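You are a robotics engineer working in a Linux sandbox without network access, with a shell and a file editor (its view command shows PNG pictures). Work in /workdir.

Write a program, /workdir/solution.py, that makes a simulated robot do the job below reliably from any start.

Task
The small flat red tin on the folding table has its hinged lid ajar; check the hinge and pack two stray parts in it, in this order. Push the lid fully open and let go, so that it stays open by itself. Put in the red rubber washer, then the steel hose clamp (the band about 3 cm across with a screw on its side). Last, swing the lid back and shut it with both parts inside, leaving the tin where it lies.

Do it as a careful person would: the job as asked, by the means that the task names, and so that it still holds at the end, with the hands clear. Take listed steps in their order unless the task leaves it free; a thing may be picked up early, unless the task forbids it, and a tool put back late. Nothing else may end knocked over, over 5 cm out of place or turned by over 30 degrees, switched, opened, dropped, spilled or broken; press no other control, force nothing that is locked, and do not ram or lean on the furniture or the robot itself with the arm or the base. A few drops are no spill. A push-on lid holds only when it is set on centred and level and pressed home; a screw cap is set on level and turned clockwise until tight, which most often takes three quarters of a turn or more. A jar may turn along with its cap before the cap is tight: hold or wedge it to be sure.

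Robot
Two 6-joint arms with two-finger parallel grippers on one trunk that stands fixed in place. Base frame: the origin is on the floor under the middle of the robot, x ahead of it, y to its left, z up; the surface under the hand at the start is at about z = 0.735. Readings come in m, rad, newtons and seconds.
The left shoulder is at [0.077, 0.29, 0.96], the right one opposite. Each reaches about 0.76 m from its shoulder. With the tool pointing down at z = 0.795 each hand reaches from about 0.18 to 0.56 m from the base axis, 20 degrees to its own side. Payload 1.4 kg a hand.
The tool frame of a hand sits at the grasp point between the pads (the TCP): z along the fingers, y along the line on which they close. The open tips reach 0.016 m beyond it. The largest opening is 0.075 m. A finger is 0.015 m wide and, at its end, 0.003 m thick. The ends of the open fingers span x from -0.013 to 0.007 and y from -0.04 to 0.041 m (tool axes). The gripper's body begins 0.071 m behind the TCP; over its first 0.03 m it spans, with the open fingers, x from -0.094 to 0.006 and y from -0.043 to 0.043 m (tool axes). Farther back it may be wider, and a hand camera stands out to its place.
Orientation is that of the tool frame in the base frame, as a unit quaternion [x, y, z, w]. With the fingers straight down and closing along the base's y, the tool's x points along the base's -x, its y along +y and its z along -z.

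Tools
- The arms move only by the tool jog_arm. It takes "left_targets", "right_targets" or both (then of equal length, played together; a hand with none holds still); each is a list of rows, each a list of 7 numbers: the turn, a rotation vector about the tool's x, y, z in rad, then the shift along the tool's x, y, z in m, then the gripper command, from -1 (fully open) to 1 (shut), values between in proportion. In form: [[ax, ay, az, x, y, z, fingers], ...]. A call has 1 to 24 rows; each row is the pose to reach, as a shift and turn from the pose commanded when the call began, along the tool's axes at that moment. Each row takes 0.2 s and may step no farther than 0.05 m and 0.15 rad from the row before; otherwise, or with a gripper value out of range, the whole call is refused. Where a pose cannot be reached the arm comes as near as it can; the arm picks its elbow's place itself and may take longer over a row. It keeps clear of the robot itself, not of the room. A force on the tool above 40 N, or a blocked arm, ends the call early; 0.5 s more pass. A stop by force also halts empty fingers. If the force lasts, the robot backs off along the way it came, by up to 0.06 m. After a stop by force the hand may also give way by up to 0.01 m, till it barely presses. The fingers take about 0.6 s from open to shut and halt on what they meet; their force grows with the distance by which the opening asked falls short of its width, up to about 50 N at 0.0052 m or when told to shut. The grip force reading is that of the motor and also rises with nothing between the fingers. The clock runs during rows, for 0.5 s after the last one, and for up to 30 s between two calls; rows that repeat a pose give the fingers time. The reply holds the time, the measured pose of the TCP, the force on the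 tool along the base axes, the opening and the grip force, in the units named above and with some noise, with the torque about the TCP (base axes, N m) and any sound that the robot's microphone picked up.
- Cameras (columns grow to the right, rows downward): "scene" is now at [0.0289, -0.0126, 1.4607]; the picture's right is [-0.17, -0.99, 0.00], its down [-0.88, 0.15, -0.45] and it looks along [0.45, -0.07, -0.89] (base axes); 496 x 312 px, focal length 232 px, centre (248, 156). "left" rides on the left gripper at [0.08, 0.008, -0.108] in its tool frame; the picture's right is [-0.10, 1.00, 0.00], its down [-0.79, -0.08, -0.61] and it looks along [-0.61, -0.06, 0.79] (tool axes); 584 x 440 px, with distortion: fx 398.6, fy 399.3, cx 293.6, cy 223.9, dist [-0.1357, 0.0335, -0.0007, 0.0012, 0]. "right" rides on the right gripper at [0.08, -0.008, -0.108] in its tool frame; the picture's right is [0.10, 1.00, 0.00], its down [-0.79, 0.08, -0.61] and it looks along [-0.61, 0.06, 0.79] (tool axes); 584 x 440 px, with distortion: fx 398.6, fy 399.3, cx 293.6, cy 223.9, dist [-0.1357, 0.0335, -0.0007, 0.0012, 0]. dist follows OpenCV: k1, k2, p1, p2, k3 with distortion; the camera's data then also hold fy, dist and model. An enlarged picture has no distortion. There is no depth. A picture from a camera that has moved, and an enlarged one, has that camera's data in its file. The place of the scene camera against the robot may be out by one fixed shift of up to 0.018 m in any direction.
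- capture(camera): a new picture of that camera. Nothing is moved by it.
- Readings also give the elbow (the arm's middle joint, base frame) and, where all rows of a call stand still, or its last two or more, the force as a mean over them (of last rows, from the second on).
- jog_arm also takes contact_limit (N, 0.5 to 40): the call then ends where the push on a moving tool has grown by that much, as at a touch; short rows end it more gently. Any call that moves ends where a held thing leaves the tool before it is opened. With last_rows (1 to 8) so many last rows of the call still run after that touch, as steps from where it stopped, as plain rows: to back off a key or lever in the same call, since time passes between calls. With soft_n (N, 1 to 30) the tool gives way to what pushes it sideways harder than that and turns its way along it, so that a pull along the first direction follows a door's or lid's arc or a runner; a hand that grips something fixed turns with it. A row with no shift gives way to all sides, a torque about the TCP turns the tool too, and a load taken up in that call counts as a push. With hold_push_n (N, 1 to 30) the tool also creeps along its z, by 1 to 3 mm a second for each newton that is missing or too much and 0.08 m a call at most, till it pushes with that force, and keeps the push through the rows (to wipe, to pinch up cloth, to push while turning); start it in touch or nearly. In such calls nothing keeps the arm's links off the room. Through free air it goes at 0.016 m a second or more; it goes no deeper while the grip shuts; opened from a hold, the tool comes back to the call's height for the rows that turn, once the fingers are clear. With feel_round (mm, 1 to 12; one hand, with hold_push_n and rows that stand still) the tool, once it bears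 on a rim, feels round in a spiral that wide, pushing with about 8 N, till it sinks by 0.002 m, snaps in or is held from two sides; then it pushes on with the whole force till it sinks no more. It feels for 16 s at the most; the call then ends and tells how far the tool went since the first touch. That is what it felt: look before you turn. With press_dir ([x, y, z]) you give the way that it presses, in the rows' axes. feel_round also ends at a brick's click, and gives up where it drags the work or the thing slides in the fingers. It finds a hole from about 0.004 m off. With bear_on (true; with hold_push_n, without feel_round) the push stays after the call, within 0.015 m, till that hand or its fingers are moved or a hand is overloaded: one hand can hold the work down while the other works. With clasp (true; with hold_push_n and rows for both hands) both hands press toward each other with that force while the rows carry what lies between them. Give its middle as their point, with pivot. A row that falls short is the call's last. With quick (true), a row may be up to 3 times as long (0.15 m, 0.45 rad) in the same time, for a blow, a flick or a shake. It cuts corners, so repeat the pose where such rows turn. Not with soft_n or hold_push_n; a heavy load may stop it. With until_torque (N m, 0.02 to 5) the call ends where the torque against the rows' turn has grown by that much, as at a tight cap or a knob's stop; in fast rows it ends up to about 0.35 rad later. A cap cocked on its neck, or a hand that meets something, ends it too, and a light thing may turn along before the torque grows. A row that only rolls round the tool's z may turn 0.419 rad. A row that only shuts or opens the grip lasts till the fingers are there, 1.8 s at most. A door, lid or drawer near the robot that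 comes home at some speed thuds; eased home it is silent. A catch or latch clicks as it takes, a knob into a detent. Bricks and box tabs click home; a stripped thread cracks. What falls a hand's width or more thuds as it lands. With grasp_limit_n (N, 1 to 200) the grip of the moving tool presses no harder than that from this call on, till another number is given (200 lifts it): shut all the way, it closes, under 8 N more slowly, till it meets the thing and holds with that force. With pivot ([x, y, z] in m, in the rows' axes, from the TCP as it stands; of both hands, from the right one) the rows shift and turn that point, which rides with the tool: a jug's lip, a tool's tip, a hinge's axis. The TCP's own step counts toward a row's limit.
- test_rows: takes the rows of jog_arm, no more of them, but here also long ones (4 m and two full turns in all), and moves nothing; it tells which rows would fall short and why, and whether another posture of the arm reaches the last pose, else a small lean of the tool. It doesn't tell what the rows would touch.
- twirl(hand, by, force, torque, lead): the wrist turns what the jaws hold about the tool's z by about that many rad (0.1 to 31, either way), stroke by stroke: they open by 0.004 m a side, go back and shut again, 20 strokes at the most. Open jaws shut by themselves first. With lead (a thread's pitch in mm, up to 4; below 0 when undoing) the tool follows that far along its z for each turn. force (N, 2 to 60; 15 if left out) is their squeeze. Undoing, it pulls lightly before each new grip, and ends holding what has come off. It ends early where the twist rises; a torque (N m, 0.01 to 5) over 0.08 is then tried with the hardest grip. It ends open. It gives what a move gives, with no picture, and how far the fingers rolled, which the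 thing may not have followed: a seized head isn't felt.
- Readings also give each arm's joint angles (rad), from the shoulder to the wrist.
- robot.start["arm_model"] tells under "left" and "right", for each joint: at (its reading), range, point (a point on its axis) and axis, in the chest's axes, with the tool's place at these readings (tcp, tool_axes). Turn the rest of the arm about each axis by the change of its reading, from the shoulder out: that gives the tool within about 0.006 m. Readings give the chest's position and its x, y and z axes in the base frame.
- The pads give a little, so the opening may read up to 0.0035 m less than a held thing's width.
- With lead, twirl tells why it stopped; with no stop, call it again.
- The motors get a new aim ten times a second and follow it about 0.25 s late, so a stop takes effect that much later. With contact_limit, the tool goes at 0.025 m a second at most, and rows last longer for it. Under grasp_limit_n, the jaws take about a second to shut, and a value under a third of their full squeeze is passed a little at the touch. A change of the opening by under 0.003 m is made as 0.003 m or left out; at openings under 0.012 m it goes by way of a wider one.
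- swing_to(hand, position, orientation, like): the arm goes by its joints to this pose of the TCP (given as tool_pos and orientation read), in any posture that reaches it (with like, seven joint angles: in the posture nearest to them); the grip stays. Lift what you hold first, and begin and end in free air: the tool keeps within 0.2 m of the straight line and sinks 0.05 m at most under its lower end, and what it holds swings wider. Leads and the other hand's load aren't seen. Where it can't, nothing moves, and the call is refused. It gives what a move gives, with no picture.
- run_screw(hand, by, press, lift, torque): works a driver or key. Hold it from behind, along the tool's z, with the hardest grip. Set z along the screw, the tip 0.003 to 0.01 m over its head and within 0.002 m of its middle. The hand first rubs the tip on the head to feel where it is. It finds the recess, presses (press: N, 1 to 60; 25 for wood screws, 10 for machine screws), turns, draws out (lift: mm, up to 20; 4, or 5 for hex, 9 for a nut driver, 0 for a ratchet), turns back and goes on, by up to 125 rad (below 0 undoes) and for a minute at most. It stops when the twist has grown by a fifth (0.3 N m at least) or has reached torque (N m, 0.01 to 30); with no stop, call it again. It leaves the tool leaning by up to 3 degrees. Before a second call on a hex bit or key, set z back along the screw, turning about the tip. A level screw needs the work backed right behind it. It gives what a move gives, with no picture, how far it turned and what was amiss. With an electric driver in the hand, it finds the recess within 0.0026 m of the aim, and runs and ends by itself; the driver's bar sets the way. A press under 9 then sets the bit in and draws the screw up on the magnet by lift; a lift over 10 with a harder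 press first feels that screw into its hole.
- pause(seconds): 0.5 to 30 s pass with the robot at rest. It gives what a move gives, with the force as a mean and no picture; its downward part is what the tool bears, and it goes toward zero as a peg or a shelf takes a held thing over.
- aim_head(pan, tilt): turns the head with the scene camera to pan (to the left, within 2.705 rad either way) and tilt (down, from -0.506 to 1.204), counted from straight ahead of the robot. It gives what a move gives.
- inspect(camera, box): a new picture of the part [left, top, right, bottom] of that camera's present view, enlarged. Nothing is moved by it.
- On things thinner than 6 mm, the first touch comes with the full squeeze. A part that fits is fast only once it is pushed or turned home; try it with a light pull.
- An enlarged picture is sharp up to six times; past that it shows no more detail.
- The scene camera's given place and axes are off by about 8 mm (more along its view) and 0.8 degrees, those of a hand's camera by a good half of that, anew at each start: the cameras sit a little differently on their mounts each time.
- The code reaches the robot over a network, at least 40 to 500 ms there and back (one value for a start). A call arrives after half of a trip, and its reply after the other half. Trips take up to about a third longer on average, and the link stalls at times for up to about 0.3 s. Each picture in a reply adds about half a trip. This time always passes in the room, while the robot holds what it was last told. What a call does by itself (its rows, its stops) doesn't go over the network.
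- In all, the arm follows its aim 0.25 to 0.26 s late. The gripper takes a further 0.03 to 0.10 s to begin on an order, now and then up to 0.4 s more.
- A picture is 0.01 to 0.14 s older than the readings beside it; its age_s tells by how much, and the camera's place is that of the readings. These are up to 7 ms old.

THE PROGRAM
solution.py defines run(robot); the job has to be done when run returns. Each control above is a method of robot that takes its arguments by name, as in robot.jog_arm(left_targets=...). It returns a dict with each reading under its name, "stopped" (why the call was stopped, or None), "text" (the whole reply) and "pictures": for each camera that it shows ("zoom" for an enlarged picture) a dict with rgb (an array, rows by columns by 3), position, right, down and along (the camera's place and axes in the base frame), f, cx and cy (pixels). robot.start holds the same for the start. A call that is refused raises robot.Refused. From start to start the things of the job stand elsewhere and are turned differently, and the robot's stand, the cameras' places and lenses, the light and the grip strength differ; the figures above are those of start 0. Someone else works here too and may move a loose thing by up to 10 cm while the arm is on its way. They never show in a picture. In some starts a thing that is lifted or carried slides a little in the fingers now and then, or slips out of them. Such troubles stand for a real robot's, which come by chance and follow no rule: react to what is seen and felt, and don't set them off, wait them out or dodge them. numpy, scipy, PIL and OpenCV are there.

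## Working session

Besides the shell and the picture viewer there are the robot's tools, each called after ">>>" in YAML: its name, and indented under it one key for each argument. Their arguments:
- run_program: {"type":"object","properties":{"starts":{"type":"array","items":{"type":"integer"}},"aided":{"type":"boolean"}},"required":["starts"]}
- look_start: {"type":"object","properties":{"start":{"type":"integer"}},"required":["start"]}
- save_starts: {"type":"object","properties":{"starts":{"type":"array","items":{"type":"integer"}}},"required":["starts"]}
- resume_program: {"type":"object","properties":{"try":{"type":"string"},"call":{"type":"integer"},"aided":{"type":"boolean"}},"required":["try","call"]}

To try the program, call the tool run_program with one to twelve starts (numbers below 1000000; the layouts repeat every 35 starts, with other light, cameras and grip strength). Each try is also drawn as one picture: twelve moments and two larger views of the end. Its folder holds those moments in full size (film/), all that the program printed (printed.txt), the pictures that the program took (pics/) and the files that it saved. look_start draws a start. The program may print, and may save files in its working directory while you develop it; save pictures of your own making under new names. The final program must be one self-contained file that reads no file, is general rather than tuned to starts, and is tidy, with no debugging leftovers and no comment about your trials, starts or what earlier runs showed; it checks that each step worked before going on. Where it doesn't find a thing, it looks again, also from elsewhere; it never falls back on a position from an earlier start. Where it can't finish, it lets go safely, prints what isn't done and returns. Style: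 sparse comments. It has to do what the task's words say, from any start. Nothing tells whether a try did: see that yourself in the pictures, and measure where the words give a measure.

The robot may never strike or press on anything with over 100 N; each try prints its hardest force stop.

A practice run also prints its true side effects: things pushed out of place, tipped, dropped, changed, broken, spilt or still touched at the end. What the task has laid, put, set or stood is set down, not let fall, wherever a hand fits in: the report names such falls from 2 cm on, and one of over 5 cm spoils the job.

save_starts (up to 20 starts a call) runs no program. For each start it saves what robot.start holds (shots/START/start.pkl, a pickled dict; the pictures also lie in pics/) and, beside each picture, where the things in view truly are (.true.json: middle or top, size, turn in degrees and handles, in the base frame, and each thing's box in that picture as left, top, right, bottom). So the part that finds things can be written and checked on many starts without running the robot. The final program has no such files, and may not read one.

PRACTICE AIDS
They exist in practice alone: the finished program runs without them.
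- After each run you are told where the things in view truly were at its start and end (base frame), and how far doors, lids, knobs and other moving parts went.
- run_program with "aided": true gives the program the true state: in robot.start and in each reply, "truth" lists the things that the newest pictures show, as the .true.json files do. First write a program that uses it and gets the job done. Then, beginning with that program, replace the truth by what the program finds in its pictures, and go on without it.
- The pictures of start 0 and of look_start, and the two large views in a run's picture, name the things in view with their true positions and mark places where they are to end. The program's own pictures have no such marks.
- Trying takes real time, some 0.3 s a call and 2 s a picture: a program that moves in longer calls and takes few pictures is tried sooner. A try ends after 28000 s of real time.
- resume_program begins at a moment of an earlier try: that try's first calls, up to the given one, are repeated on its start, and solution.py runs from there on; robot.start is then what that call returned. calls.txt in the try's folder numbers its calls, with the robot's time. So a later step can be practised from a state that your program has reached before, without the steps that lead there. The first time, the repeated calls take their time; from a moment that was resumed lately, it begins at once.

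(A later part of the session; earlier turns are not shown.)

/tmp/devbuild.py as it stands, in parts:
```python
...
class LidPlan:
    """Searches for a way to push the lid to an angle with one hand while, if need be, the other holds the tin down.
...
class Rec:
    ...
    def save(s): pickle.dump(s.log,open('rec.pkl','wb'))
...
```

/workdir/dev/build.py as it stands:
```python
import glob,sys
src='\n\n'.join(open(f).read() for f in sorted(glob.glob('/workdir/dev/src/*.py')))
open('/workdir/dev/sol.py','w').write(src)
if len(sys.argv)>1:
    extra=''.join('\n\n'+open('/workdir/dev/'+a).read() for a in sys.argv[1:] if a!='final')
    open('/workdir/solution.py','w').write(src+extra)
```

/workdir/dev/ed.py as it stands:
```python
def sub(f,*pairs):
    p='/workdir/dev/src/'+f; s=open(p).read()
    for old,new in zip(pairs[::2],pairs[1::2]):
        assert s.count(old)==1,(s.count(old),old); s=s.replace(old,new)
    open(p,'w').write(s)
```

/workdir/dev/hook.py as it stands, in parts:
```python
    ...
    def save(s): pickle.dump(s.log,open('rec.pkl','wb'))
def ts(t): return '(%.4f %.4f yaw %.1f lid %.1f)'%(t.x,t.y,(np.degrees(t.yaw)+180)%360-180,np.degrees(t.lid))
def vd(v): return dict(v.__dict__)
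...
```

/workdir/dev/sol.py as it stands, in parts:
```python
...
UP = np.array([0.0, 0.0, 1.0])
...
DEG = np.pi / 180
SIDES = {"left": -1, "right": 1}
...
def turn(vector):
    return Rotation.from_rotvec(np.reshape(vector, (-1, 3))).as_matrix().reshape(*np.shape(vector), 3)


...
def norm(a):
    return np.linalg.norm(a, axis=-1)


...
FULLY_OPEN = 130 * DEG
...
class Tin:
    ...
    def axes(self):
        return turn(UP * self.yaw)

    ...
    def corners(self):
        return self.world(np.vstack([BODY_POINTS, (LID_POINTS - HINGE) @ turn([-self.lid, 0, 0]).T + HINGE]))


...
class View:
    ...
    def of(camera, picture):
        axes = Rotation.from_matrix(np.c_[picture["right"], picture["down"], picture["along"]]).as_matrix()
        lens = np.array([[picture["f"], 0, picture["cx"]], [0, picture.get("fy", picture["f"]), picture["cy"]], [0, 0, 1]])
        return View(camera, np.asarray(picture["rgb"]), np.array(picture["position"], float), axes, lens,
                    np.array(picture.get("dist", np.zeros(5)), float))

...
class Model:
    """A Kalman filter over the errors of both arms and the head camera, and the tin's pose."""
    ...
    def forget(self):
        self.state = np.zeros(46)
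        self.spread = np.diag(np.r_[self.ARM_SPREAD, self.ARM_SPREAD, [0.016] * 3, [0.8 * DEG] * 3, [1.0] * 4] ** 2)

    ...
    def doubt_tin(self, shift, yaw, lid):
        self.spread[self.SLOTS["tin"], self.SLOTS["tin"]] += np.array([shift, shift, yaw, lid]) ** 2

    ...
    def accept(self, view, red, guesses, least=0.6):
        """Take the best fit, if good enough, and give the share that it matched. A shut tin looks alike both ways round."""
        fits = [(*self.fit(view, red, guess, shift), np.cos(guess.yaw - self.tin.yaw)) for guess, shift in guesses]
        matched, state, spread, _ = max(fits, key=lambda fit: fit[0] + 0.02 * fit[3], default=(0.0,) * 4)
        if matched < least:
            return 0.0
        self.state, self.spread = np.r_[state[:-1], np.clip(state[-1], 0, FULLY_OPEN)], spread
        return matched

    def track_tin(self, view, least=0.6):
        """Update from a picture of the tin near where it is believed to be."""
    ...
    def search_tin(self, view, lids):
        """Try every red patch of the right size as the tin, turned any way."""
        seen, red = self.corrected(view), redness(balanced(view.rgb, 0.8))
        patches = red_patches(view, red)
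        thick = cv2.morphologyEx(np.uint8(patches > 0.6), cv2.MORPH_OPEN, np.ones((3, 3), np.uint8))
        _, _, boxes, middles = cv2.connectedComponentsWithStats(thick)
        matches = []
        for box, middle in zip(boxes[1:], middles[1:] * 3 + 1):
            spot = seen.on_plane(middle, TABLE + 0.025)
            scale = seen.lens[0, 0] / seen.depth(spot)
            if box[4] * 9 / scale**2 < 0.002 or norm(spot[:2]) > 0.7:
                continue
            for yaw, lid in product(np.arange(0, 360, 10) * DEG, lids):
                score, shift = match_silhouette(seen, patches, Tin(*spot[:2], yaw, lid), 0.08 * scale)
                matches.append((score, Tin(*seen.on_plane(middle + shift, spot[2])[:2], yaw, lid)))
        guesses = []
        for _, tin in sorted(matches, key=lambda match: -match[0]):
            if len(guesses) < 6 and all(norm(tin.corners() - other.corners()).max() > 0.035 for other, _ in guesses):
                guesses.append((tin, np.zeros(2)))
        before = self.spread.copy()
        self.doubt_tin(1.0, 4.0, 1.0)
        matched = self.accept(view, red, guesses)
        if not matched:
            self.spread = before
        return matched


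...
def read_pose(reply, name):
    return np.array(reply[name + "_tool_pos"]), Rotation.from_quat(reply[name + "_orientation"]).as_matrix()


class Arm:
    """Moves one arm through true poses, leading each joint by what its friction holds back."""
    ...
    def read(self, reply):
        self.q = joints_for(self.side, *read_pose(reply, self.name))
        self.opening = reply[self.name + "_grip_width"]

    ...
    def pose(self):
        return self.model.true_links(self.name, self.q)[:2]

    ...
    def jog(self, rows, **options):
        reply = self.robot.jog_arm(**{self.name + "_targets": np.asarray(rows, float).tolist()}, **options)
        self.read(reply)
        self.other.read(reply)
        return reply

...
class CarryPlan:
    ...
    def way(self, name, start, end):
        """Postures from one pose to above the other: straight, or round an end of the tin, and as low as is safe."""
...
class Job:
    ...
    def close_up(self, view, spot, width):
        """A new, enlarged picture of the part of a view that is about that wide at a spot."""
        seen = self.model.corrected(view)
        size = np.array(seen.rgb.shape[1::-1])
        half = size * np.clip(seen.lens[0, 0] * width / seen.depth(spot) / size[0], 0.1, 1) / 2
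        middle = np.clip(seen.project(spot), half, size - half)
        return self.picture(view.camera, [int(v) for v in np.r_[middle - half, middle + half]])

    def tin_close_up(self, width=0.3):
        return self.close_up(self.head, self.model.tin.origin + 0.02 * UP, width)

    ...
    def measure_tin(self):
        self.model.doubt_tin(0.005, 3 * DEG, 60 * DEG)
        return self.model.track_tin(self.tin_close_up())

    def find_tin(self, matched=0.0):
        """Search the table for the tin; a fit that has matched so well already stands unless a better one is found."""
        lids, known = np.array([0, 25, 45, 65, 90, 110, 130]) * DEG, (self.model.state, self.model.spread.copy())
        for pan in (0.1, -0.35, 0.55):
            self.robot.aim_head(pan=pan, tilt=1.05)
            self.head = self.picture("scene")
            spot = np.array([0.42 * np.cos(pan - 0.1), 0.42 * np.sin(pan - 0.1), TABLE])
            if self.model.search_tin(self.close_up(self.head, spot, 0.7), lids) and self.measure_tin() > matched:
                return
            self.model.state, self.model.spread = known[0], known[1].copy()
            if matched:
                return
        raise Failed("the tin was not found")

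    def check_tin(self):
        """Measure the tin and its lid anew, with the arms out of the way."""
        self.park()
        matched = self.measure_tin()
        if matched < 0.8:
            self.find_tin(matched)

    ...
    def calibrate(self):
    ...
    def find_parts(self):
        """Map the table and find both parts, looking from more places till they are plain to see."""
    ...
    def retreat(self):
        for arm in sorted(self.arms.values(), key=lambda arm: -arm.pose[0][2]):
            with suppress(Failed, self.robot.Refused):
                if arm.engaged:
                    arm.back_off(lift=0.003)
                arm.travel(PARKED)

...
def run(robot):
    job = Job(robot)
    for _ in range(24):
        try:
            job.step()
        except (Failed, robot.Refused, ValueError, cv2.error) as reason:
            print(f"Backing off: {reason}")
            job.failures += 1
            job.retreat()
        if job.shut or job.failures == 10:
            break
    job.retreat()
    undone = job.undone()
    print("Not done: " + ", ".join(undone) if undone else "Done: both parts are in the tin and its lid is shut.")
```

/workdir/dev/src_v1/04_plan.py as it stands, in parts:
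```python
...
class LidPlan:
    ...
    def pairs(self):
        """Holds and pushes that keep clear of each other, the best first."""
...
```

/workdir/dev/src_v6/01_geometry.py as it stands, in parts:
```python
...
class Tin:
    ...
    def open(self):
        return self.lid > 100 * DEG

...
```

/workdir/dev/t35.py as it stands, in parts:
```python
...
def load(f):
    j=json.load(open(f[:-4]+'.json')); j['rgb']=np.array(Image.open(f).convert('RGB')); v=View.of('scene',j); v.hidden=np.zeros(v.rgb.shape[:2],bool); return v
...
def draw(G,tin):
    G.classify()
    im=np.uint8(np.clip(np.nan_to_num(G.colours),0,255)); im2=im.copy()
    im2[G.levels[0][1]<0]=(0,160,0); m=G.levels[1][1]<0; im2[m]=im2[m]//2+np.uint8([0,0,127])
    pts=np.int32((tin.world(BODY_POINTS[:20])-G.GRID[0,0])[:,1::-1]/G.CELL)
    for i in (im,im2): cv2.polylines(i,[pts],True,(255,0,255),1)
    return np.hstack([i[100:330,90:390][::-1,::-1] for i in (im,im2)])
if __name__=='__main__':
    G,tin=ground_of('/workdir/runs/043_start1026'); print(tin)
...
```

View /tmp/v.png

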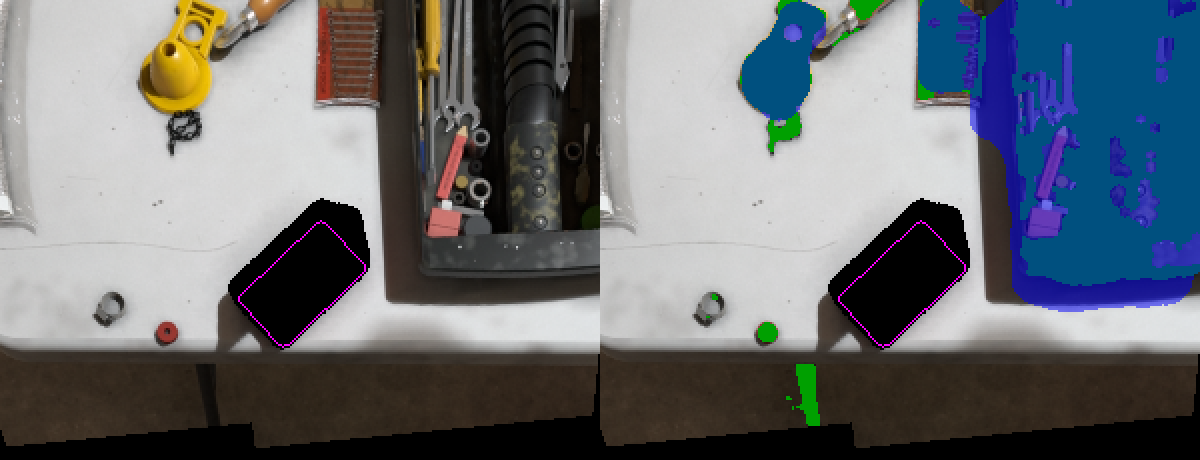

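```bash
cd /workdir; cp /tmp/devbuild.py solution.py; cat >> solution.py <<'E'

_best=LidPlan.best
def best(s):
    o=_best(s)
    pickle.dump((s.model.__dict__,s.ground.__dict__,o),open('plan.pkl','wb'))
    raise KeyboardInterrupt
LidPlan.best=best
_run3=run
def run(robot):
    try: _run3(robot)
    except KeyboardInterrupt: pass
E
```

```text
(no output)
```

>>> run_program:
  starts: [1026]
  aided: true

```text
start 1026: the program ran to its end; ended at 62 s after 36 calls; force stops 0; side effects: none; picture: runs/044_start1026/film.png
truly, at the start (base frame, m): red tin lid middle [0.375, 0.031, 0.781], turned to 44.6 degrees (shut 0.0, open 130.0); new washer middle [0.316, 0.156, 0.738], turned 169.0 degrees; hose clamp tin middle [0.367, 0.023, 0.744], turned -46.0 degrees; hose clamp middle [0.34, 0.211, 0.739], turned 131.0 degrees; rubber eraser block middle [0.415, -0.116, 0.747], turned -10.0 degrees; rubber stopper middle [0.413, -0.149, 0.746], turned 0.0 degrees; square key middle [0.436, -0.134, 0.742], turned -101.0 degrees; dark nut middle [0.448, -0.133, 0.741], turned 0.0 degrees; steel coupler middle [0.452, -0.152, 0.744], turned 0.0 degrees; brass slug middle [0.464, -0.135, 0.741], turned 0.0 degrees; flux brush middle [0.477, -0.095, 0.741], turned 3.0 degrees; carpenter pencil middle [0.479, -0.125, 0.741], turned -18.0 degrees; rubber washer middle [0.48, -0.15, 0.74], turned 0.0 degrees; large socket middle [0.499, -0.151, 0.748], turned 0.0 degrees; flapper chain middle [0.515, 0.138, 0.738], turned -90.0 degrees; green cap middle [0.424, -0.269, 0.744], turned 0.0 degrees
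truly, at the end (base frame, m): red tin lid middle [0.375, 0.031, 0.781], turned to 44.6 degrees (shut 0.0, open 130.0); new washer middle [0.316, 0.156, 0.738], turned 169.0 degrees; hose clamp tin middle [0.367, 0.023, 0.744], turned -46.0 degrees; hose clamp middle [0.34, 0.211, 0.739], turned 131.0 degrees; left tool box latch middle [0.357, -0.435, 0.924], turned to 84.0 degrees (shut 0.0, open 100.0); parts dish middle [0.472, -0.415, 0.83], turned 1.0 degrees; bagged brass nuts middle [0.478, -0.472, 0.825], turned 1.0 degrees; green cap middle [0.424, -0.269, 0.744], turned 0.0 degrees; bagged slip washers middle [0.472, -0.531, 0.826], turned 6.0 degrees; pocket screwdriver middle [0.483, -0.257, 0.744], turned -4.0 degrees; rivet sachet middle [0.587, -0.425, 0.845], turned -98.0 degrees; steel spacer middle [0.497, -0.275, 0.741], turned 0.0 degrees; putty tub lid middle [0.588, -0.421, 0.841], turned 0.0 degrees; steel ferrule middle [0.495, -0.246, 0.742], turned 0.0 degrees; rubber stopper middle [0.413, -0.149, 0.746], turned 0.0 degrees; sealant can cap middle [0.58, -0.527, 0.908], turned 0.0 degrees
truly, parts that move: red tin lid turns from 0 (shut) to 130 (open) degrees: 44.6 at the start, 44.6 to 44.6 on the way, 44.6 at the end; large roller wheel turns from 0 (shut) to 360 (open) degrees: 0.7 at the start, 0.7 to 0.7 on the way, 0.7 at the end; left tool box latch turns from 0 (shut) to 100 (open) degrees: 84 at the start, 84 to 84 on the way, 84 at the end
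t 61 cpu 31 calls 37
```

```bash
cd /workdir; (cd dev; python build.py final); cut -c1-200 runs/044_start1026/log.txt
```

```text
   fit scene [0.88, 0.74, 0.87, 0.82, 0.77, 0.78] (0.3851 0.0302 yaw -46.6 lid 43.1)
   fit scene [0.98, 0.98] (0.3810 0.0289 yaw -46.4 lid 43.7)
   fit left [1.0] (0.3637 0.0252 yaw -46.2 lid 44.2)
   fit left [0.89] (0.3629 0.0280 yaw -46.2 lid 44.4)
   fit left [0.99] (0.3637 0.0273 yaw -46.2 lid 44.3)
   fit left [0.91] (0.3642 0.0257 yaw -46.3 lid 44.4)
   fit left [0.98] (0.3621 0.0249 yaw -46.1 lid 44.6)
   fit scene [0.99, 0.99] (0.3618 0.0252 yaw -46.1 lid 44.3)
check t=34 call 18 (0.3618 0.0252 yaw -46.1 lid 44.3) TRUE (0.3670 0.0230 yaw -46.2 lid 44.6) n [-131   55    3] t0 h [-154  111    4] t0
   fit right [0.8] (0.3686 0.0295 yaw -45.9 lid 43.9)
   fit right [0.95] (0.3653 0.0276 yaw -45.9 lid 44.1)
   fit right [0.96] (0.3649 0.0274 yaw -45.9 lid 44.1)
   fit right [0.85] (0.3642 0.0279 yaw -46.0 lid 44.1)
   fit right [0.99] (0.3634 0.0274 yaw -46.0 lid 44.2)
   fit scene [0.99, 0.99] (0.3635 0.0275 yaw -46.0 lid 44.2)
check t=61 call 30 (0.3635 0.0275 yaw -46.0 lid 44.2) TRUE (0.3670 0.0230 yaw -46.2 lid 44.6) n [-131   55    3] t0 h [-154  111    4] t0
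   fit scene [0.99, 0.99] (0.3636 0.0276 yaw -45.9 lid 44.1)
check t=61 call 31 (0.3636 0.0276 yaw -45.9 lid 44.1) TRUE (0.3670 0.0230 yaw -46.2 lid 44.6) n [-131   55    3] t0 h [-154  111    4] t0
  found washer  [(0.71, 0.84, (-131, 56))] rival [(0.16, 0.29, (147, 123)), (0.14, 0.27, (146, 121))]
  found hose clamp  [(0.72, 0.72, (-151, 112))] rival [(0.56, 0.56, (-134, 53)), (0.55, 0.55, (-134, 54))]
lidplan 44->130 c2.5 P l [  4 258] lean22@-173 x@  89 H r [ 49 -32] lean37@ -25 x@-116
```

```bash
cd /workdir/dev; cat > replay.py <<'E'
import sys,glob,json,os,pickle
from sol import *
from PIL import Image
def pic(f):
    j=json.load(open(f[:-4]+'.json')); j['rgb']=np.array(Image.open(f).convert('RGB')); return j
class Fake:
    class Refused(Exception): pass
    def __init__(s,d,mounts):
        s.files=[f for f in sorted(glob.glob(d+'/pics/*.png')) if '000_' not in f]
        s.start=dict(pictures={c:pic(d+'/pics/000_%s.png'%c) for c in ('left','right','scene')}); s.pose={}
        for n in SIDES:
            v=View.of(n,s.start['pictures'][n]); R=v.axes@mounts[n][1].T; s.pose[n]=(v.position-R@mounts[n][0],R)
        s.start.update(s.reply())
    def reply(s):
        o=dict(stopped=None,text='')
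        for n,(p,R) in s.pose.items(): o.update({n+'_tool_pos':p,n+'_orientation':Rotation.from_matrix(R).as_quat(),n+'_grip_width':0.075})
        return o
    def jog_arm(s,**k):
        for n in SIDES:
            if n+'_targets' in k:
                r=np.array(k[n+'_targets'][-1]); p,R=s.pose[n]; s.pose[n]=(p+R@r[3:6],R@turn(r[:3]))
        return s.reply()
    def aim_head(s,**k): return s.reply()
    def capture(s,camera):
        f=s.files.pop(0); assert camera in f,(camera,f); return dict(pictures={camera:pic(f)})
    def inspect(s,camera,box):
        f=s.files.pop(0); assert 'zoom' in f,f; return dict(pictures={'zoom':pic(f)})
def replay(d):
    Arm.FRICTION=np.zeros(6)+1e-9
    mounts=pickle.load(open('/workdir/runs/044_start1026/plan.pkl','rb'))[0]['mounts']
    J=Job(Fake(d,mounts)); J.calibrate(); J.check_tin(); J.find_parts(); return J
if __name__=='__main__':
    from t35 import draw
    np.set_printoptions(precision=3,suppress=True,linewidth=200)
    J=replay(sys.argv[1]); s=J.model.state
    print(J.model.tin); print(s[:18]); print(s[18:36]); print(s[36:42])
    m=pickle.load(open('/workdir/runs/044_start1026/plan.pkl','rb'))[0]['state']; print(m[:18]); print(m[18:36]); print(m[36:42])
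    print([(p.name,p.place,p.packed) for p in J.parts])
    print(LidPlan(J.model,J.ground,[],FULLY_OPEN,J.random).best())
    pickle.dump((J.model,J.ground,J.parts),open('/tmp/J.pkl','wb'))
    Image.fromarray(draw(J.ground,J.model.tin)).resize((1200,460),0).save('/tmp/v.png')
E
head -3 sol.py; grep -c LOG sol.py; python replay.py /workdir/runs/043_start1026
```

```text
"""Open the small red tin, pack the washer and the hose clamp in it, and shut it.

The tin is lighter than its hinge is stiff, so one hand holds it down while the other pushes the lid.
0
Tin(x=np.float64(0.36511078724720314), y=np.float64(0.025192410107235295), yaw=np.float64(2.337488165579841), lid=np.float64(0.09804086172319872))
[ 0.001  0.002  0.015  0.016  0.015 -0.04   0.004  0.006  0.006  0.003  0.001 -0.006 -0.008 -0.001 -0.001 -0.001  0.    -0.003]
[ 0.    -0.002 -0.006  0.01  -0.034  0.002  0.    -0.007  0.     0.001 -0.006  0.001 -0.006 -0.001  0.001  0.004  0.002 -0.005]
[-0.011  0.003  0.019  0.008  0.005 -0.009]
[ 0.     0.003  0.003  0.039  0.016 -0.041  0.005  0.002  0.001  0.011 -0.003 -0.001 -0.003 -0.002 -0.001 -0.002  0.    -0.003]
[-0.    -0.001  0.003 -0.    -0.038  0.001 -0.001 -0.002 -0.002 -0.006 -0.013 -0.001 -0.001 -0.002 -0.     0.004  0.002 -0.005]
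[-0.011  0.     0.012  0.011 -0.002 -0.008]
[('washer', array([0.314, 0.159, 0.735]), np.False_), ('hose clamp', array([0.34 , 0.213, 0.735]), np.False_)]
(np.float64(88.79989187042244), 'left', array([-0.697,  0.358, -0.715,  0.018,  0.2  ]), 'right', array([ 0.655,  0.229,  0.538, -0.062, -0.035]))
```

```bash
cd /workdir/dev; cat > t36.py <<'E'
from replay import *
def ts(t): return '(%.4f %.4f yaw %.1f lid %.1f)'%(t.x,t.y,(np.degrees(t.yaw)+180)%360-180,np.degrees(t.lid))
_fit=Model.fit
def fit(s,view,red,guess,shift):
    o=_fit(s,view,red,guess,shift); print('   ',view.camera,'guess',ts(guess),'%.2f'%o[0],ts(Tin(*o[1][42:])) if o[1] is not None else None); return o
Model.fit=fit
_acc=Model.accept
def acc(s,*a):
    o=_acc(s,*a); print('accept %.2f'%o,ts(s.tin)); return o
Model.accept=acc
replay(sys.argv[1])
E
python t36.py /workdir/runs/043_start1026
```

```text
    scene guess (0.3632 0.0261 yaw 130.0 lid 0.0) 0.89 (0.3736 0.0273 yaw 133.0 lid -0.8)
    scene guess (0.3632 0.0261 yaw -50.0 lid 0.0) 0.83 (0.3747 0.0292 yaw -46.9 lid -3.4)
    scene guess (0.3588 0.0257 yaw -50.0 lid 45.0) 0.84 (0.3847 0.0299 yaw -46.8 lid 43.3)
    scene guess (0.3632 0.0261 yaw 130.0 lid 65.0) 0.79 (0.3684 0.0291 yaw 133.0 lid 59.9)
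    scene guess (0.3632 0.0261 yaw 130.0 lid 110.0) 0.72 (0.3751 0.0284 yaw 132.5 lid 47.5)
    scene guess (0.3588 0.0257 yaw 140.0 lid 25.0) 0.74 (0.3752 0.0282 yaw 132.5 lid 47.7)
accept 0.89 (0.3736 0.0273 yaw 133.0 lid 0.0)
    scene guess (0.3736 0.0273 yaw 133.0 lid 40.0) 0.75 (0.3701 0.0137 yaw 133.5 lid 24.8)
    scene guess (0.3736 0.0273 yaw 133.0 lid 10.0) 0.88 (0.3765 0.0259 yaw 133.5 lid 5.8)
accept 0.88 (0.3765 0.0259 yaw 133.5 lid 5.8)
    left guess (0.3765 0.0259 yaw 133.5 lid 5.8) 0.83 (0.3706 0.0168 yaw 133.7 lid 5.7)
accept 0.83 (0.3706 0.0168 yaw 133.7 lid 5.7)
    left guess (0.3706 0.0168 yaw 133.7 lid 5.7) 0.81 (0.3653 0.0212 yaw 133.8 lid 5.4)
accept 0.81 (0.3653 0.0212 yaw 133.8 lid 5.4)
    left guess (0.3653 0.0212 yaw 133.8 lid 5.4) 0.00 (0.3551 0.0167 yaw 133.9 lid 4.1)
accept 0.00 (0.3653 0.0212 yaw 133.8 lid 5.4)
    left guess (0.3653 0.0212 yaw 133.8 lid 5.4) 0.82 (0.3643 0.0223 yaw 133.6 lid 5.3)
accept 0.82 (0.3643 0.0223 yaw 133.6 lid 5.3)
    left guess (0.3643 0.0223 yaw 133.6 lid 5.3) 0.62 (0.3646 0.0222 yaw 133.8 lid 5.5)
accept 0.62 (0.3646 0.0222 yaw 133.8 lid 5.5)
    left guess (0.3646 0.0222 yaw 133.8 lid 5.5) 0.73 (0.3648 0.0215 yaw 134.0 lid 4.9)
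accept 0.73 (0.3648 0.0215 yaw 134.0 lid 4.9)
    scene guess (0.3644 0.0201 yaw 134.1 lid 40.0) 0.77 (0.3654 0.0181 yaw 134.0 lid 37.4)
    scene guess (0.3644 0.0201 yaw 134.1 lid 4.9) 0.88 (0.3652 0.0201 yaw 134.1 lid 5.6)
accept 0.88 (0.3652 0.0201 yaw 134.1 lid 5.6)
    right guess (0.3652 0.0201 yaw 134.1 lid 5.6) 0.74 (0.3719 0.0296 yaw 134.3 lid 4.9)
accept 0.74 (0.3719 0.0296 yaw 134.3 lid 4.9)
    right guess (0.3719 0.0296 yaw 134.3 lid 4.9) 0.80 (0.3695 0.0305 yaw 134.3 lid 5.3)
accept 0.80 (0.3695 0.0305 yaw 134.3 lid 5.3)
    right guess (0.3695 0.0305 yaw 134.3 lid 5.3) 0.77 (0.3687 0.0283 yaw 134.0 lid 5.5)
accept 0.77 (0.3687 0.0283 yaw 134.0 lid 5.5)
    right guess (0.3687 0.0283 yaw 134.0 lid 5.5) 0.73 (0.3659 0.0281 yaw 133.9 lid 5.4)
accept 0.73 (0.3659 0.0281 yaw 133.9 lid 5.4)
    right guess (0.3659 0.0281 yaw 133.9 lid 5.4) 0.57 (0.3656 0.0277 yaw 133.9 lid 5.3)
accept 0.00 (0.3659 0.0281 yaw 133.9 lid 5.4)
    right guess (0.3659 0.0281 yaw 133.9 lid 5.4) 0.77 (0.3648 0.0255 yaw 133.8 lid 5.5)
accept 0.77 (0.3648 0.0255 yaw 133.8 lid 5.5)
    scene guess (0.3648 0.0255 yaw 133.9 lid 40.0) 0.74 (0.3663 0.0253 yaw 133.9 lid 40.0)
    scene guess (0.3648 0.0255 yaw 133.9 lid 5.4) 0.87 (0.3650 0.0253 yaw 133.9 lid 5.6)
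accept 0.87 (0.3650 0.0253 yaw 133.9 lid 5.6)
    scene guess (0.3650 0.0253 yaw 133.9 lid 40.0) 0.73 (0.3665 0.0253 yaw 133.9 lid 40.3)
    scene guess (0.3650 0.0253 yaw 133.9 lid 5.6) 0.87 (0.3651 0.0252 yaw 133.9 lid 5.6)
accept 0.87 (0.3651 0.0252 yaw 133.9 lid 5.6)
```

```bash
cd /workdir/dev; cat > t37.py <<'E'
import glob,re,numpy as np
S=[];H=[];C=[]
for d in sorted(glob.glob('/workdir/runs/03[1-6]_*')):
    try: L=open(d+'/log.txt').read().split('\n')
    except Exception: continue
    hand=[]
    for i,l in enumerate(L):
        m=re.match(r'   fit (\w+) \[(.*?)\]',l)
        if m and m.group(2):
            v=[float(x) for x in m.group(2).split(',')]
            if m.group(1)=='scene' and L[i+1].startswith('check'): S.append((max(v),d[-12:],L[i+1][:110]))
            if m.group(1)=='scene' and len(v)>2 and i==0: C.append((sorted(v)[-1]-sorted(v)[-2],d[-12:],v))
            if m.group(1)!='scene': hand.append(max(v))
        if l.startswith('check'):
            if len(hand)>=5: H.append((np.median(hand),d[-12:],hand))
            hand=[]
s=np.array([x[0] for x in S]); print(len(s),np.percentile(s,[0,1,2,5,10,25,50]))
for x in sorted(S)[:14]: print(*x)
for x in sorted(H)[:6]: print(*x)
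for x in sorted(C)[:8]: print('%.2f'%x[0],*x[1:])
E
python t37.py; grep -n "search_tin\|measure_tin\|tin_close_up\|accept(" src/*.py
```

```text
713 [0.65   0.7724 0.81   0.87   0.93   0.97   0.99  ]
0.65 031_start140 check t=312 call 183 (0.5066 -0.0105 yaw -3.6 lid 7.3) TRUE (0.5150 -0.0140 yaw -4.0 lid 56.4) n [-31   3   7]
0.73 032_start153 check t=336 call 173 (0.3591 -0.0292 yaw 14.4 lid 0.0) TRUE (0.3690 -0.0340 yaw 14.5 lid -0.0) n [-23  -2   7]
0.73 032_start153 check t=338 call 178 (0.3590 -0.0292 yaw 14.5 lid 0.0) TRUE (0.3690 -0.0340 yaw 14.5 lid -0.0) n [-23  -2   7]
0.75 032_start157 check t=359 call 170 (0.4595 -0.0423 yaw 9.6 lid 0.0) TRUE (0.4640 -0.0410 yaw 9.7 lid -0.0) n [-23   2   7] t
0.76 031_start148 check t=372 call 175 (0.4449 -0.0637 yaw 5.3 lid 0.0) TRUE (0.4480 -0.0590 yaw 5.7 lid -0.0) n [-25 -14   7] t
0.76 032_start148 check t=396 call 177 (0.4481 -0.0623 yaw 5.4 lid 0.0) TRUE (0.4510 -0.0590 yaw 5.7 lid -0.0) n [-28  -5   7] t
0.76 032_start157 check t=362 call 175 (0.4599 -0.0425 yaw 9.6 lid 0.0) TRUE (0.4640 -0.0410 yaw 9.7 lid -0.0) n [-23   2   7] t
0.77 031_start148 check t=368 call 170 (0.4448 -0.0638 yaw 5.4 lid 0.0) TRUE (0.4480 -0.0590 yaw 5.7 lid -0.0) n [-25 -14   7] t
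0.79 031_start140 check t=310 call 178 (0.5099 -0.0120 yaw -3.8 lid 56.0) TRUE (0.5150 -0.0140 yaw -4.0 lid 56.4) n [-31   3   7
0.79 032_start148 check t=400 call 182 (0.4486 -0.0631 yaw 5.3 lid 0.0) TRUE (0.4510 -0.0590 yaw 5.7 lid -0.0) n [-28  -5   7] t
0.8 033_start166 check t=359 call 175 (0.3818 -0.1332 yaw -4.5 lid 0.5) TRUE (0.3770 -0.1330 yaw -4.6 lid -0.0) n [-24   4   7]
0.81 031_start140 check t=340 call 197 (0.5250 0.0024 yaw -9.7 lid 19.7) TRUE (0.5350 0.0090 yaw -9.7 lid -0.0) n [-31   3   7] 
0.81 031_start140 check t=458 call 274 (0.5340 0.0094 yaw -9.6 lid 21.1) TRUE (0.5360 0.0090 yaw -9.7 lid -0.0) n [-32   3   7] 
0.81 031_start140 check t=603 call 362 (0.5337 0.0101 yaw -9.6 lid 21.1) TRUE (0.5350 0.0090 yaw -9.7 lid -0.0) n [-31   3   7] 
0.7 033_start164 [0.63, 0.72, 1.0, 0.69, 0.7]
0.71 031_start143 [0.8, 0.71, 0.99, 0.68, 0.69]
0.71 034_start173 [0.75, 0.71, 0.99, 0.66, 0.66]
0.71 036_start187 [0.8, 0.7, 0.97, 0.71, 0.7]
0.72 034_start178 [0.62, 0.73, 0.98, 0.72, 0.65]
0.74 036_start199 [0.7, 0.74, 1.0, 0.71, 0.79]
0.00 031_start141 [0.93, 0.72, 0.75, 0.75, 0.82, 0.93]
0.00 031_start142 [0.96, 0.66, 0.77, 0.96, 0.96, 0.77]
0.00 031_start143 [1.0, 0.76, 0.82, 1.0, 1.0, 0.78]
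0.00 031_start144 [0.92, 0.81, 0.77, 0.77, 0.69, 0.92]
0.00 031_start146 [0.89, 0.81, 0.83, 0.79, 0.89, 0.89]
0.00 031_start148 [0.91, 0.91, 0.87, 0.82, 0.91, 0.91]
0.00 031_start150 [0.97, 0.79, 0.87, 0.84, 0.74, 0.97]
0.00 032_start148 [0.98, 0.76, 0.98, 0.86, 0.98, 0.78]
src/02_model.py:251:    def accept(self, view, red, guesses, least=0.6):
src/02_model.py:267:        return self.accept(view, red, [(replace(tin, lid=lid), shift) for _, shift, lid in matches[:2]], least)
src/02_model.py:269:    def search_tin(self, view, lids):
src/02_model.py:290:        matched = self.accept(view, red, guesses)
src/06_job.py:47:    def tin_close_up(self, width=0.3):
src/06_job.py:66:    def measure_tin(self):
src/06_job.py:68:        return self.model.track_tin(self.tin_close_up())
src/06_job.py:77:            if self.model.search_tin(self.close_up(self.head, spot, 0.7), lids) and self.measure_tin() > matched:
src/06_job.py:87:        matched = self.measure_tin()
src/06_job.py:96:            view = self.tin_close_up(0.4)
src/06_job.py:99:                if model.search_tin(view, [before.lid]) < 0.75:
```

```bash
cd /workdir/dev; python - <<'E'
from ed import sub
sub('02_model.py', '''        """Take the best fit, if good enough, and give the share that it matched. A shut tin looks alike both ways round."""
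        fits = [(*self.fit(view, red, guess, shift), np.cos(guess.yaw - self.tin.yaw)) for guess, shift in guesses]
        matched, state, spread, _ = max(fits, key=lambda fit: fit[0] + 0.02 * fit[3], default=(0.0,) * 4)
''', '''        """Take the best fit, if good enough, and give the share that it matched."""
        matched, state, spread = max((self.fit(view, red, *guess) for guess in guesses), key=lambda fit: fit[0])
''')
sub('02_model.py', '''    def search_tin(self, view, lids):
        """Try every red patch of the right size as the tin, turned any way."""
''', '''    def measure_tin(self, view):
        self.doubt_tin(0.005, 3 * DEG, 60 * DEG)
        return self.track_tin(view)

    def search_tin(self, view, lids):
        """Try every red patch of the right size as the tin, turned any way: pairs of share matched and fitted model."""
''')
sub('02_model.py', '''        guesses = []
        for _, tin in sorted(matches, key=lambda match: -match[0]):
            if len(guesses) < 6 and all(norm(tin.corners() - other.corners()).max() > 0.035 for other, _ in guesses):
                guesses.append((tin, np.zeros(2)))
        before = self.spread.copy()
        self.doubt_tin(1.0, 4.0, 1.0)
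        matched = self.accept(view, red, guesses)
        if not matched:
            self.spread = before
        return matched
''', '''        tried, fits = [], []
        for _, tin in sorted(matches, key=lambda match: -match[0]):
            if len(tried) < 8 and all(norm(tin.corners() - other.corners()).max() > 0.035 for other in tried):
                tried.append(tin)
                model = deepcopy(self)
                model.doubt_tin(1.0, 4.0, 1.0)
                fits.append((model.accept(view, red, [(tin, np.zeros(2))]), model))
        return [fit for fit in fits if fit[0]]

    def likeliest(self, fits):
        """The best of such pairs. A shut tin looks alike both ways round, so the way it lay before is preferred."""
        return max(fits, key=lambda fit: fit[0] + 0.02 * np.cos(fit[1].tin.yaw - self.tin.yaw), default=(0.0, self))
''')
sub('06_job.py', '''    def tin_close_up(self, width=0.3):
        return self.close_up(self.head, self.model.tin.origin + 0.02 * UP, width)
''', '''    def tin_close_up(self, tin, width=0.3):
        return self.close_up(self.head, tin.origin + 0.02 * UP, width)
''')
sub('06_job.py', '''    def measure_tin(self):
        self.model.doubt_tin(0.005, 3 * DEG, 60 * DEG)
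        return self.model.track_tin(self.tin_close_up())

    def find_tin(self, matched=0.0):
        """Search the table for the tin; a fit that has matched so well already stands unless a better one is found."""
        lids, known = np.array([0, 25, 45, 65, 90, 110, 130]) * DEG, (self.model.state, self.model.spread.copy())
''', '''    def find_tin(self, matched=0.0):
        """Search the table and judge each likely tin in a close-up. It has to beat a fit that has matched so well."""
        lids = np.array([0, 25, 45, 65, 90, 110, 130]) * DEG
''')
sub('06_job.py', '''            if self.model.search_tin(self.close_up(self.head, spot, 0.7), lids) and self.measure_tin() > matched:
                return
            self.model.state, self.model.spread = known[0], known[1].copy()
            if matched:
                return
''', '''            rough = self.model.search_tin(self.close_up(self.head, spot, 0.7), lids)
            share, best = self.model.likeliest((fit.measure_tin(self.tin_close_up(fit.tin)), fit) for _, fit in rough)
            if share > matched:
                self.model.state, self.model.spread = best.state, best.spread
            if share or matched:
                return
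''')
sub('06_job.py', '''        matched = self.measure_tin()
''', '''        matched = self.model.measure_tin(self.tin_close_up(self.model.tin))
''')
sub('06_job.py', '''            view = self.tin_close_up(0.4)
            if not model.track_tin(view) and not arm.other.engaged:
                model = deepcopy(model)
                if model.search_tin(view, [before.lid]) < 0.75:
                    return
''', '''            view = self.tin_close_up(model.tin, 0.4)
            if not model.track_tin(view) and not arm.other.engaged:
                matched, model = model.likeliest(model.search_tin(view, [before.lid]))
                if matched < 0.75:
                    return
''')
sub('06_job.py', '''            job.failures += 1
            job.retreat()
''', '''            job.failures += 1
            job.calibrated &= job.failures % 4 > 0
            job.retreat()
''')
E
python build.py final; cat > t38.py <<'E'
import sys,glob,os,pickle,time
from sol import *
from t35 import load
T={}
for d in sorted(glob.glob('/workdir/runs/03[1-6]_*')):
    try: t=pickle.load(open(d+'/fits.pkl','rb'))[0][5]
    except Exception: continue
    l=t['red tin lid']; T[int(d.split('start')[-1])%35]=np.arctan2(-l['axis'][1],-l['axis'][0])
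runs=sorted(glob.glob('/workdir/runs/03[2-7]_*')+glob.glob('/workdir/runs/04[23]_*'))[int(sys.argv[1])::2]
for d in runs:
    z=sorted(glob.glob(d+'/pics/*_zoom.png'))
    if len(z)<2: continue
    yaw=T[int(d.split('start')[-1])%35]
    m=Model.__new__(Model); m.forget(); t0=time.process_time()
    rough=m.search_tin(load(z[0]),np.array([0,25,45,65,90,110,130])*DEG); v=load(z[1])
    fine=[(f.measure_tin(v),f) for _,f in rough]
    ok=[np.cos(f.tin.yaw-yaw)>0.99 and abs(f.tin.lid/DEG-44.7)<4 for _,f in fine]
    good=max([s for (s,_),o in zip(fine,ok) if o],default=0); bad=max([s for (s,_),o in zip(fine,ok) if not o],default=0)
    print('%.2f'%(good-bad),d[-13:],'good %.2f bad %.2f'%(good,bad),''.join('+' if o else '-' for o in ok),'%.0fs'%(time.process_time()-t0),flush=True)
E
export OMP_NUM_THREADS=1; (timeout 560 python t38.py 0 > /tmp/a0.txt 2>&1 & timeout 560 python t38.py 1 > /tmp/a1.txt 2>&1; wait); cat /tmp/a0.txt /tmp/a1.txt | wc -l; cat /tmp/a0.txt /tmp/a1.txt | sort -n | head -16; echo; cat /tmp/a0.txt /tmp/a1.txt | awk '{print index($7,"+")}' | sort -n | uniq -c
```

```text
84
0.09 /036_start182 good 0.98 bad 0.89 -++----+ 1s
0.10 /032_start158 good 0.95 bad 0.85 +-+----+ 1s
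0.11 /036_start186 good 0.99 bad 0.89 +-+----+ 1s
0.11 043_start1033 good 0.97 bad 0.86 -++----+ 1s
0.12 /036_start185 good 1.00 bad 0.88 +-+--+-- 1s
0.12 043_start1024 good 0.97 bad 0.85 +--+-+-+ 1s
0.12 043_start1026 good 1.00 bad 0.88 -++---+- 1s
0.13 /036_start184 good 0.96 bad 0.83 +--+--++ 1s
0.13 042_start1019 good 1.00 bad 0.87 +-+---++ 1s
0.14 /033_start167 good 1.00 bad 0.86 +--+---+ 1s
0.14 /034_start179 good 1.00 bad 0.86 +-+---+- 1s
0.14 042_start1012 good 0.97 bad 0.83 +--+-+- 1s
0.14 043_start1025 good 1.00 bad 0.86 +--+-+-- 1s
0.15 /032_start150 good 1.00 bad 0.85 +--+-+-- 1s
0.15 /033_start172 good 0.97 bad 0.82 +--+--+ 1s
0.15 042_start1022 good 0.99 bad 0.85 -++---+ 1s

     74 1
      9 2
      1 3
```

```bash
cd /workdir/dev; ls; ls src; [ -d src_v11 ] || cp -r src src_v11; python build.py final; wc /workdir/solution.py; grep -n "hook\|open(\|pickle\|imwrite\|save" /workdir/solution.py | head -20
```

```text
a1.py
a10.py
a11.py
a12.py
a13.py
a14.py
a15.py
a2.py
a3.py
a4.py
a5.py
a6.py
a7.py
a8.py
a9.py
base.py
build.py
c1.py
c2.py
c3.py
coll.pkl
d1.pkl
d1.py
data.py
e1.py
ed.py
f1.py
f2.py
f3.py
force.py
g1.py
g2.py
grid.py
h1.py
h2.py
h3.py
h4.py
h5.py
h6.py
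hook.py
j1.pkl
j1.py
j2.py
j3.py
j4.py
kin.py
last_dev_solution.py
lg.sh
lib0.py
m0.png
m1.png
m2.png
mkreal.py
mont.py
mont2.py
o1.txt
o2.txt
obs.pkl
off.py
proof.py
real.pkl
real.py
real_old.pkl
replay.py
sol.py
solution_v9_final.py
src
src_v1
src_v10
src_v2
src_v3
src_v4
src_v5
src_v6
src_v7
src_v8
src_v9
t1.py
t10.py
t11.py
t12.py
t13.py
t14.py
t15.py
t16.py
t17.py
t18.py
t2.py
t20.py
t21.py
t22.py
t23.py
t24.py
t25.py
t26.py
t27.py
t28.py
t29.py
t3.py
t30.py
t31.py
t32.py
t33.py
t34.py
t35.py
t36.py
t37.py
t38.py
t4.py
t5.py
t6.py
t7.py
t8.py
t9.py
tab.py
tinfit.py
v.png
v1.py
v2.py
v3.py
v4.py
x_aided.py
x_lid.py
x_mk33.py
x_q.py
x_shape.py
x_survey.py
x_thud.py
01_geometry.py
02_model.py
03_parts.py
04_arm.py
05_plan.py
06_job.py
 1465  9099 75295 /workdir/solution.py
```

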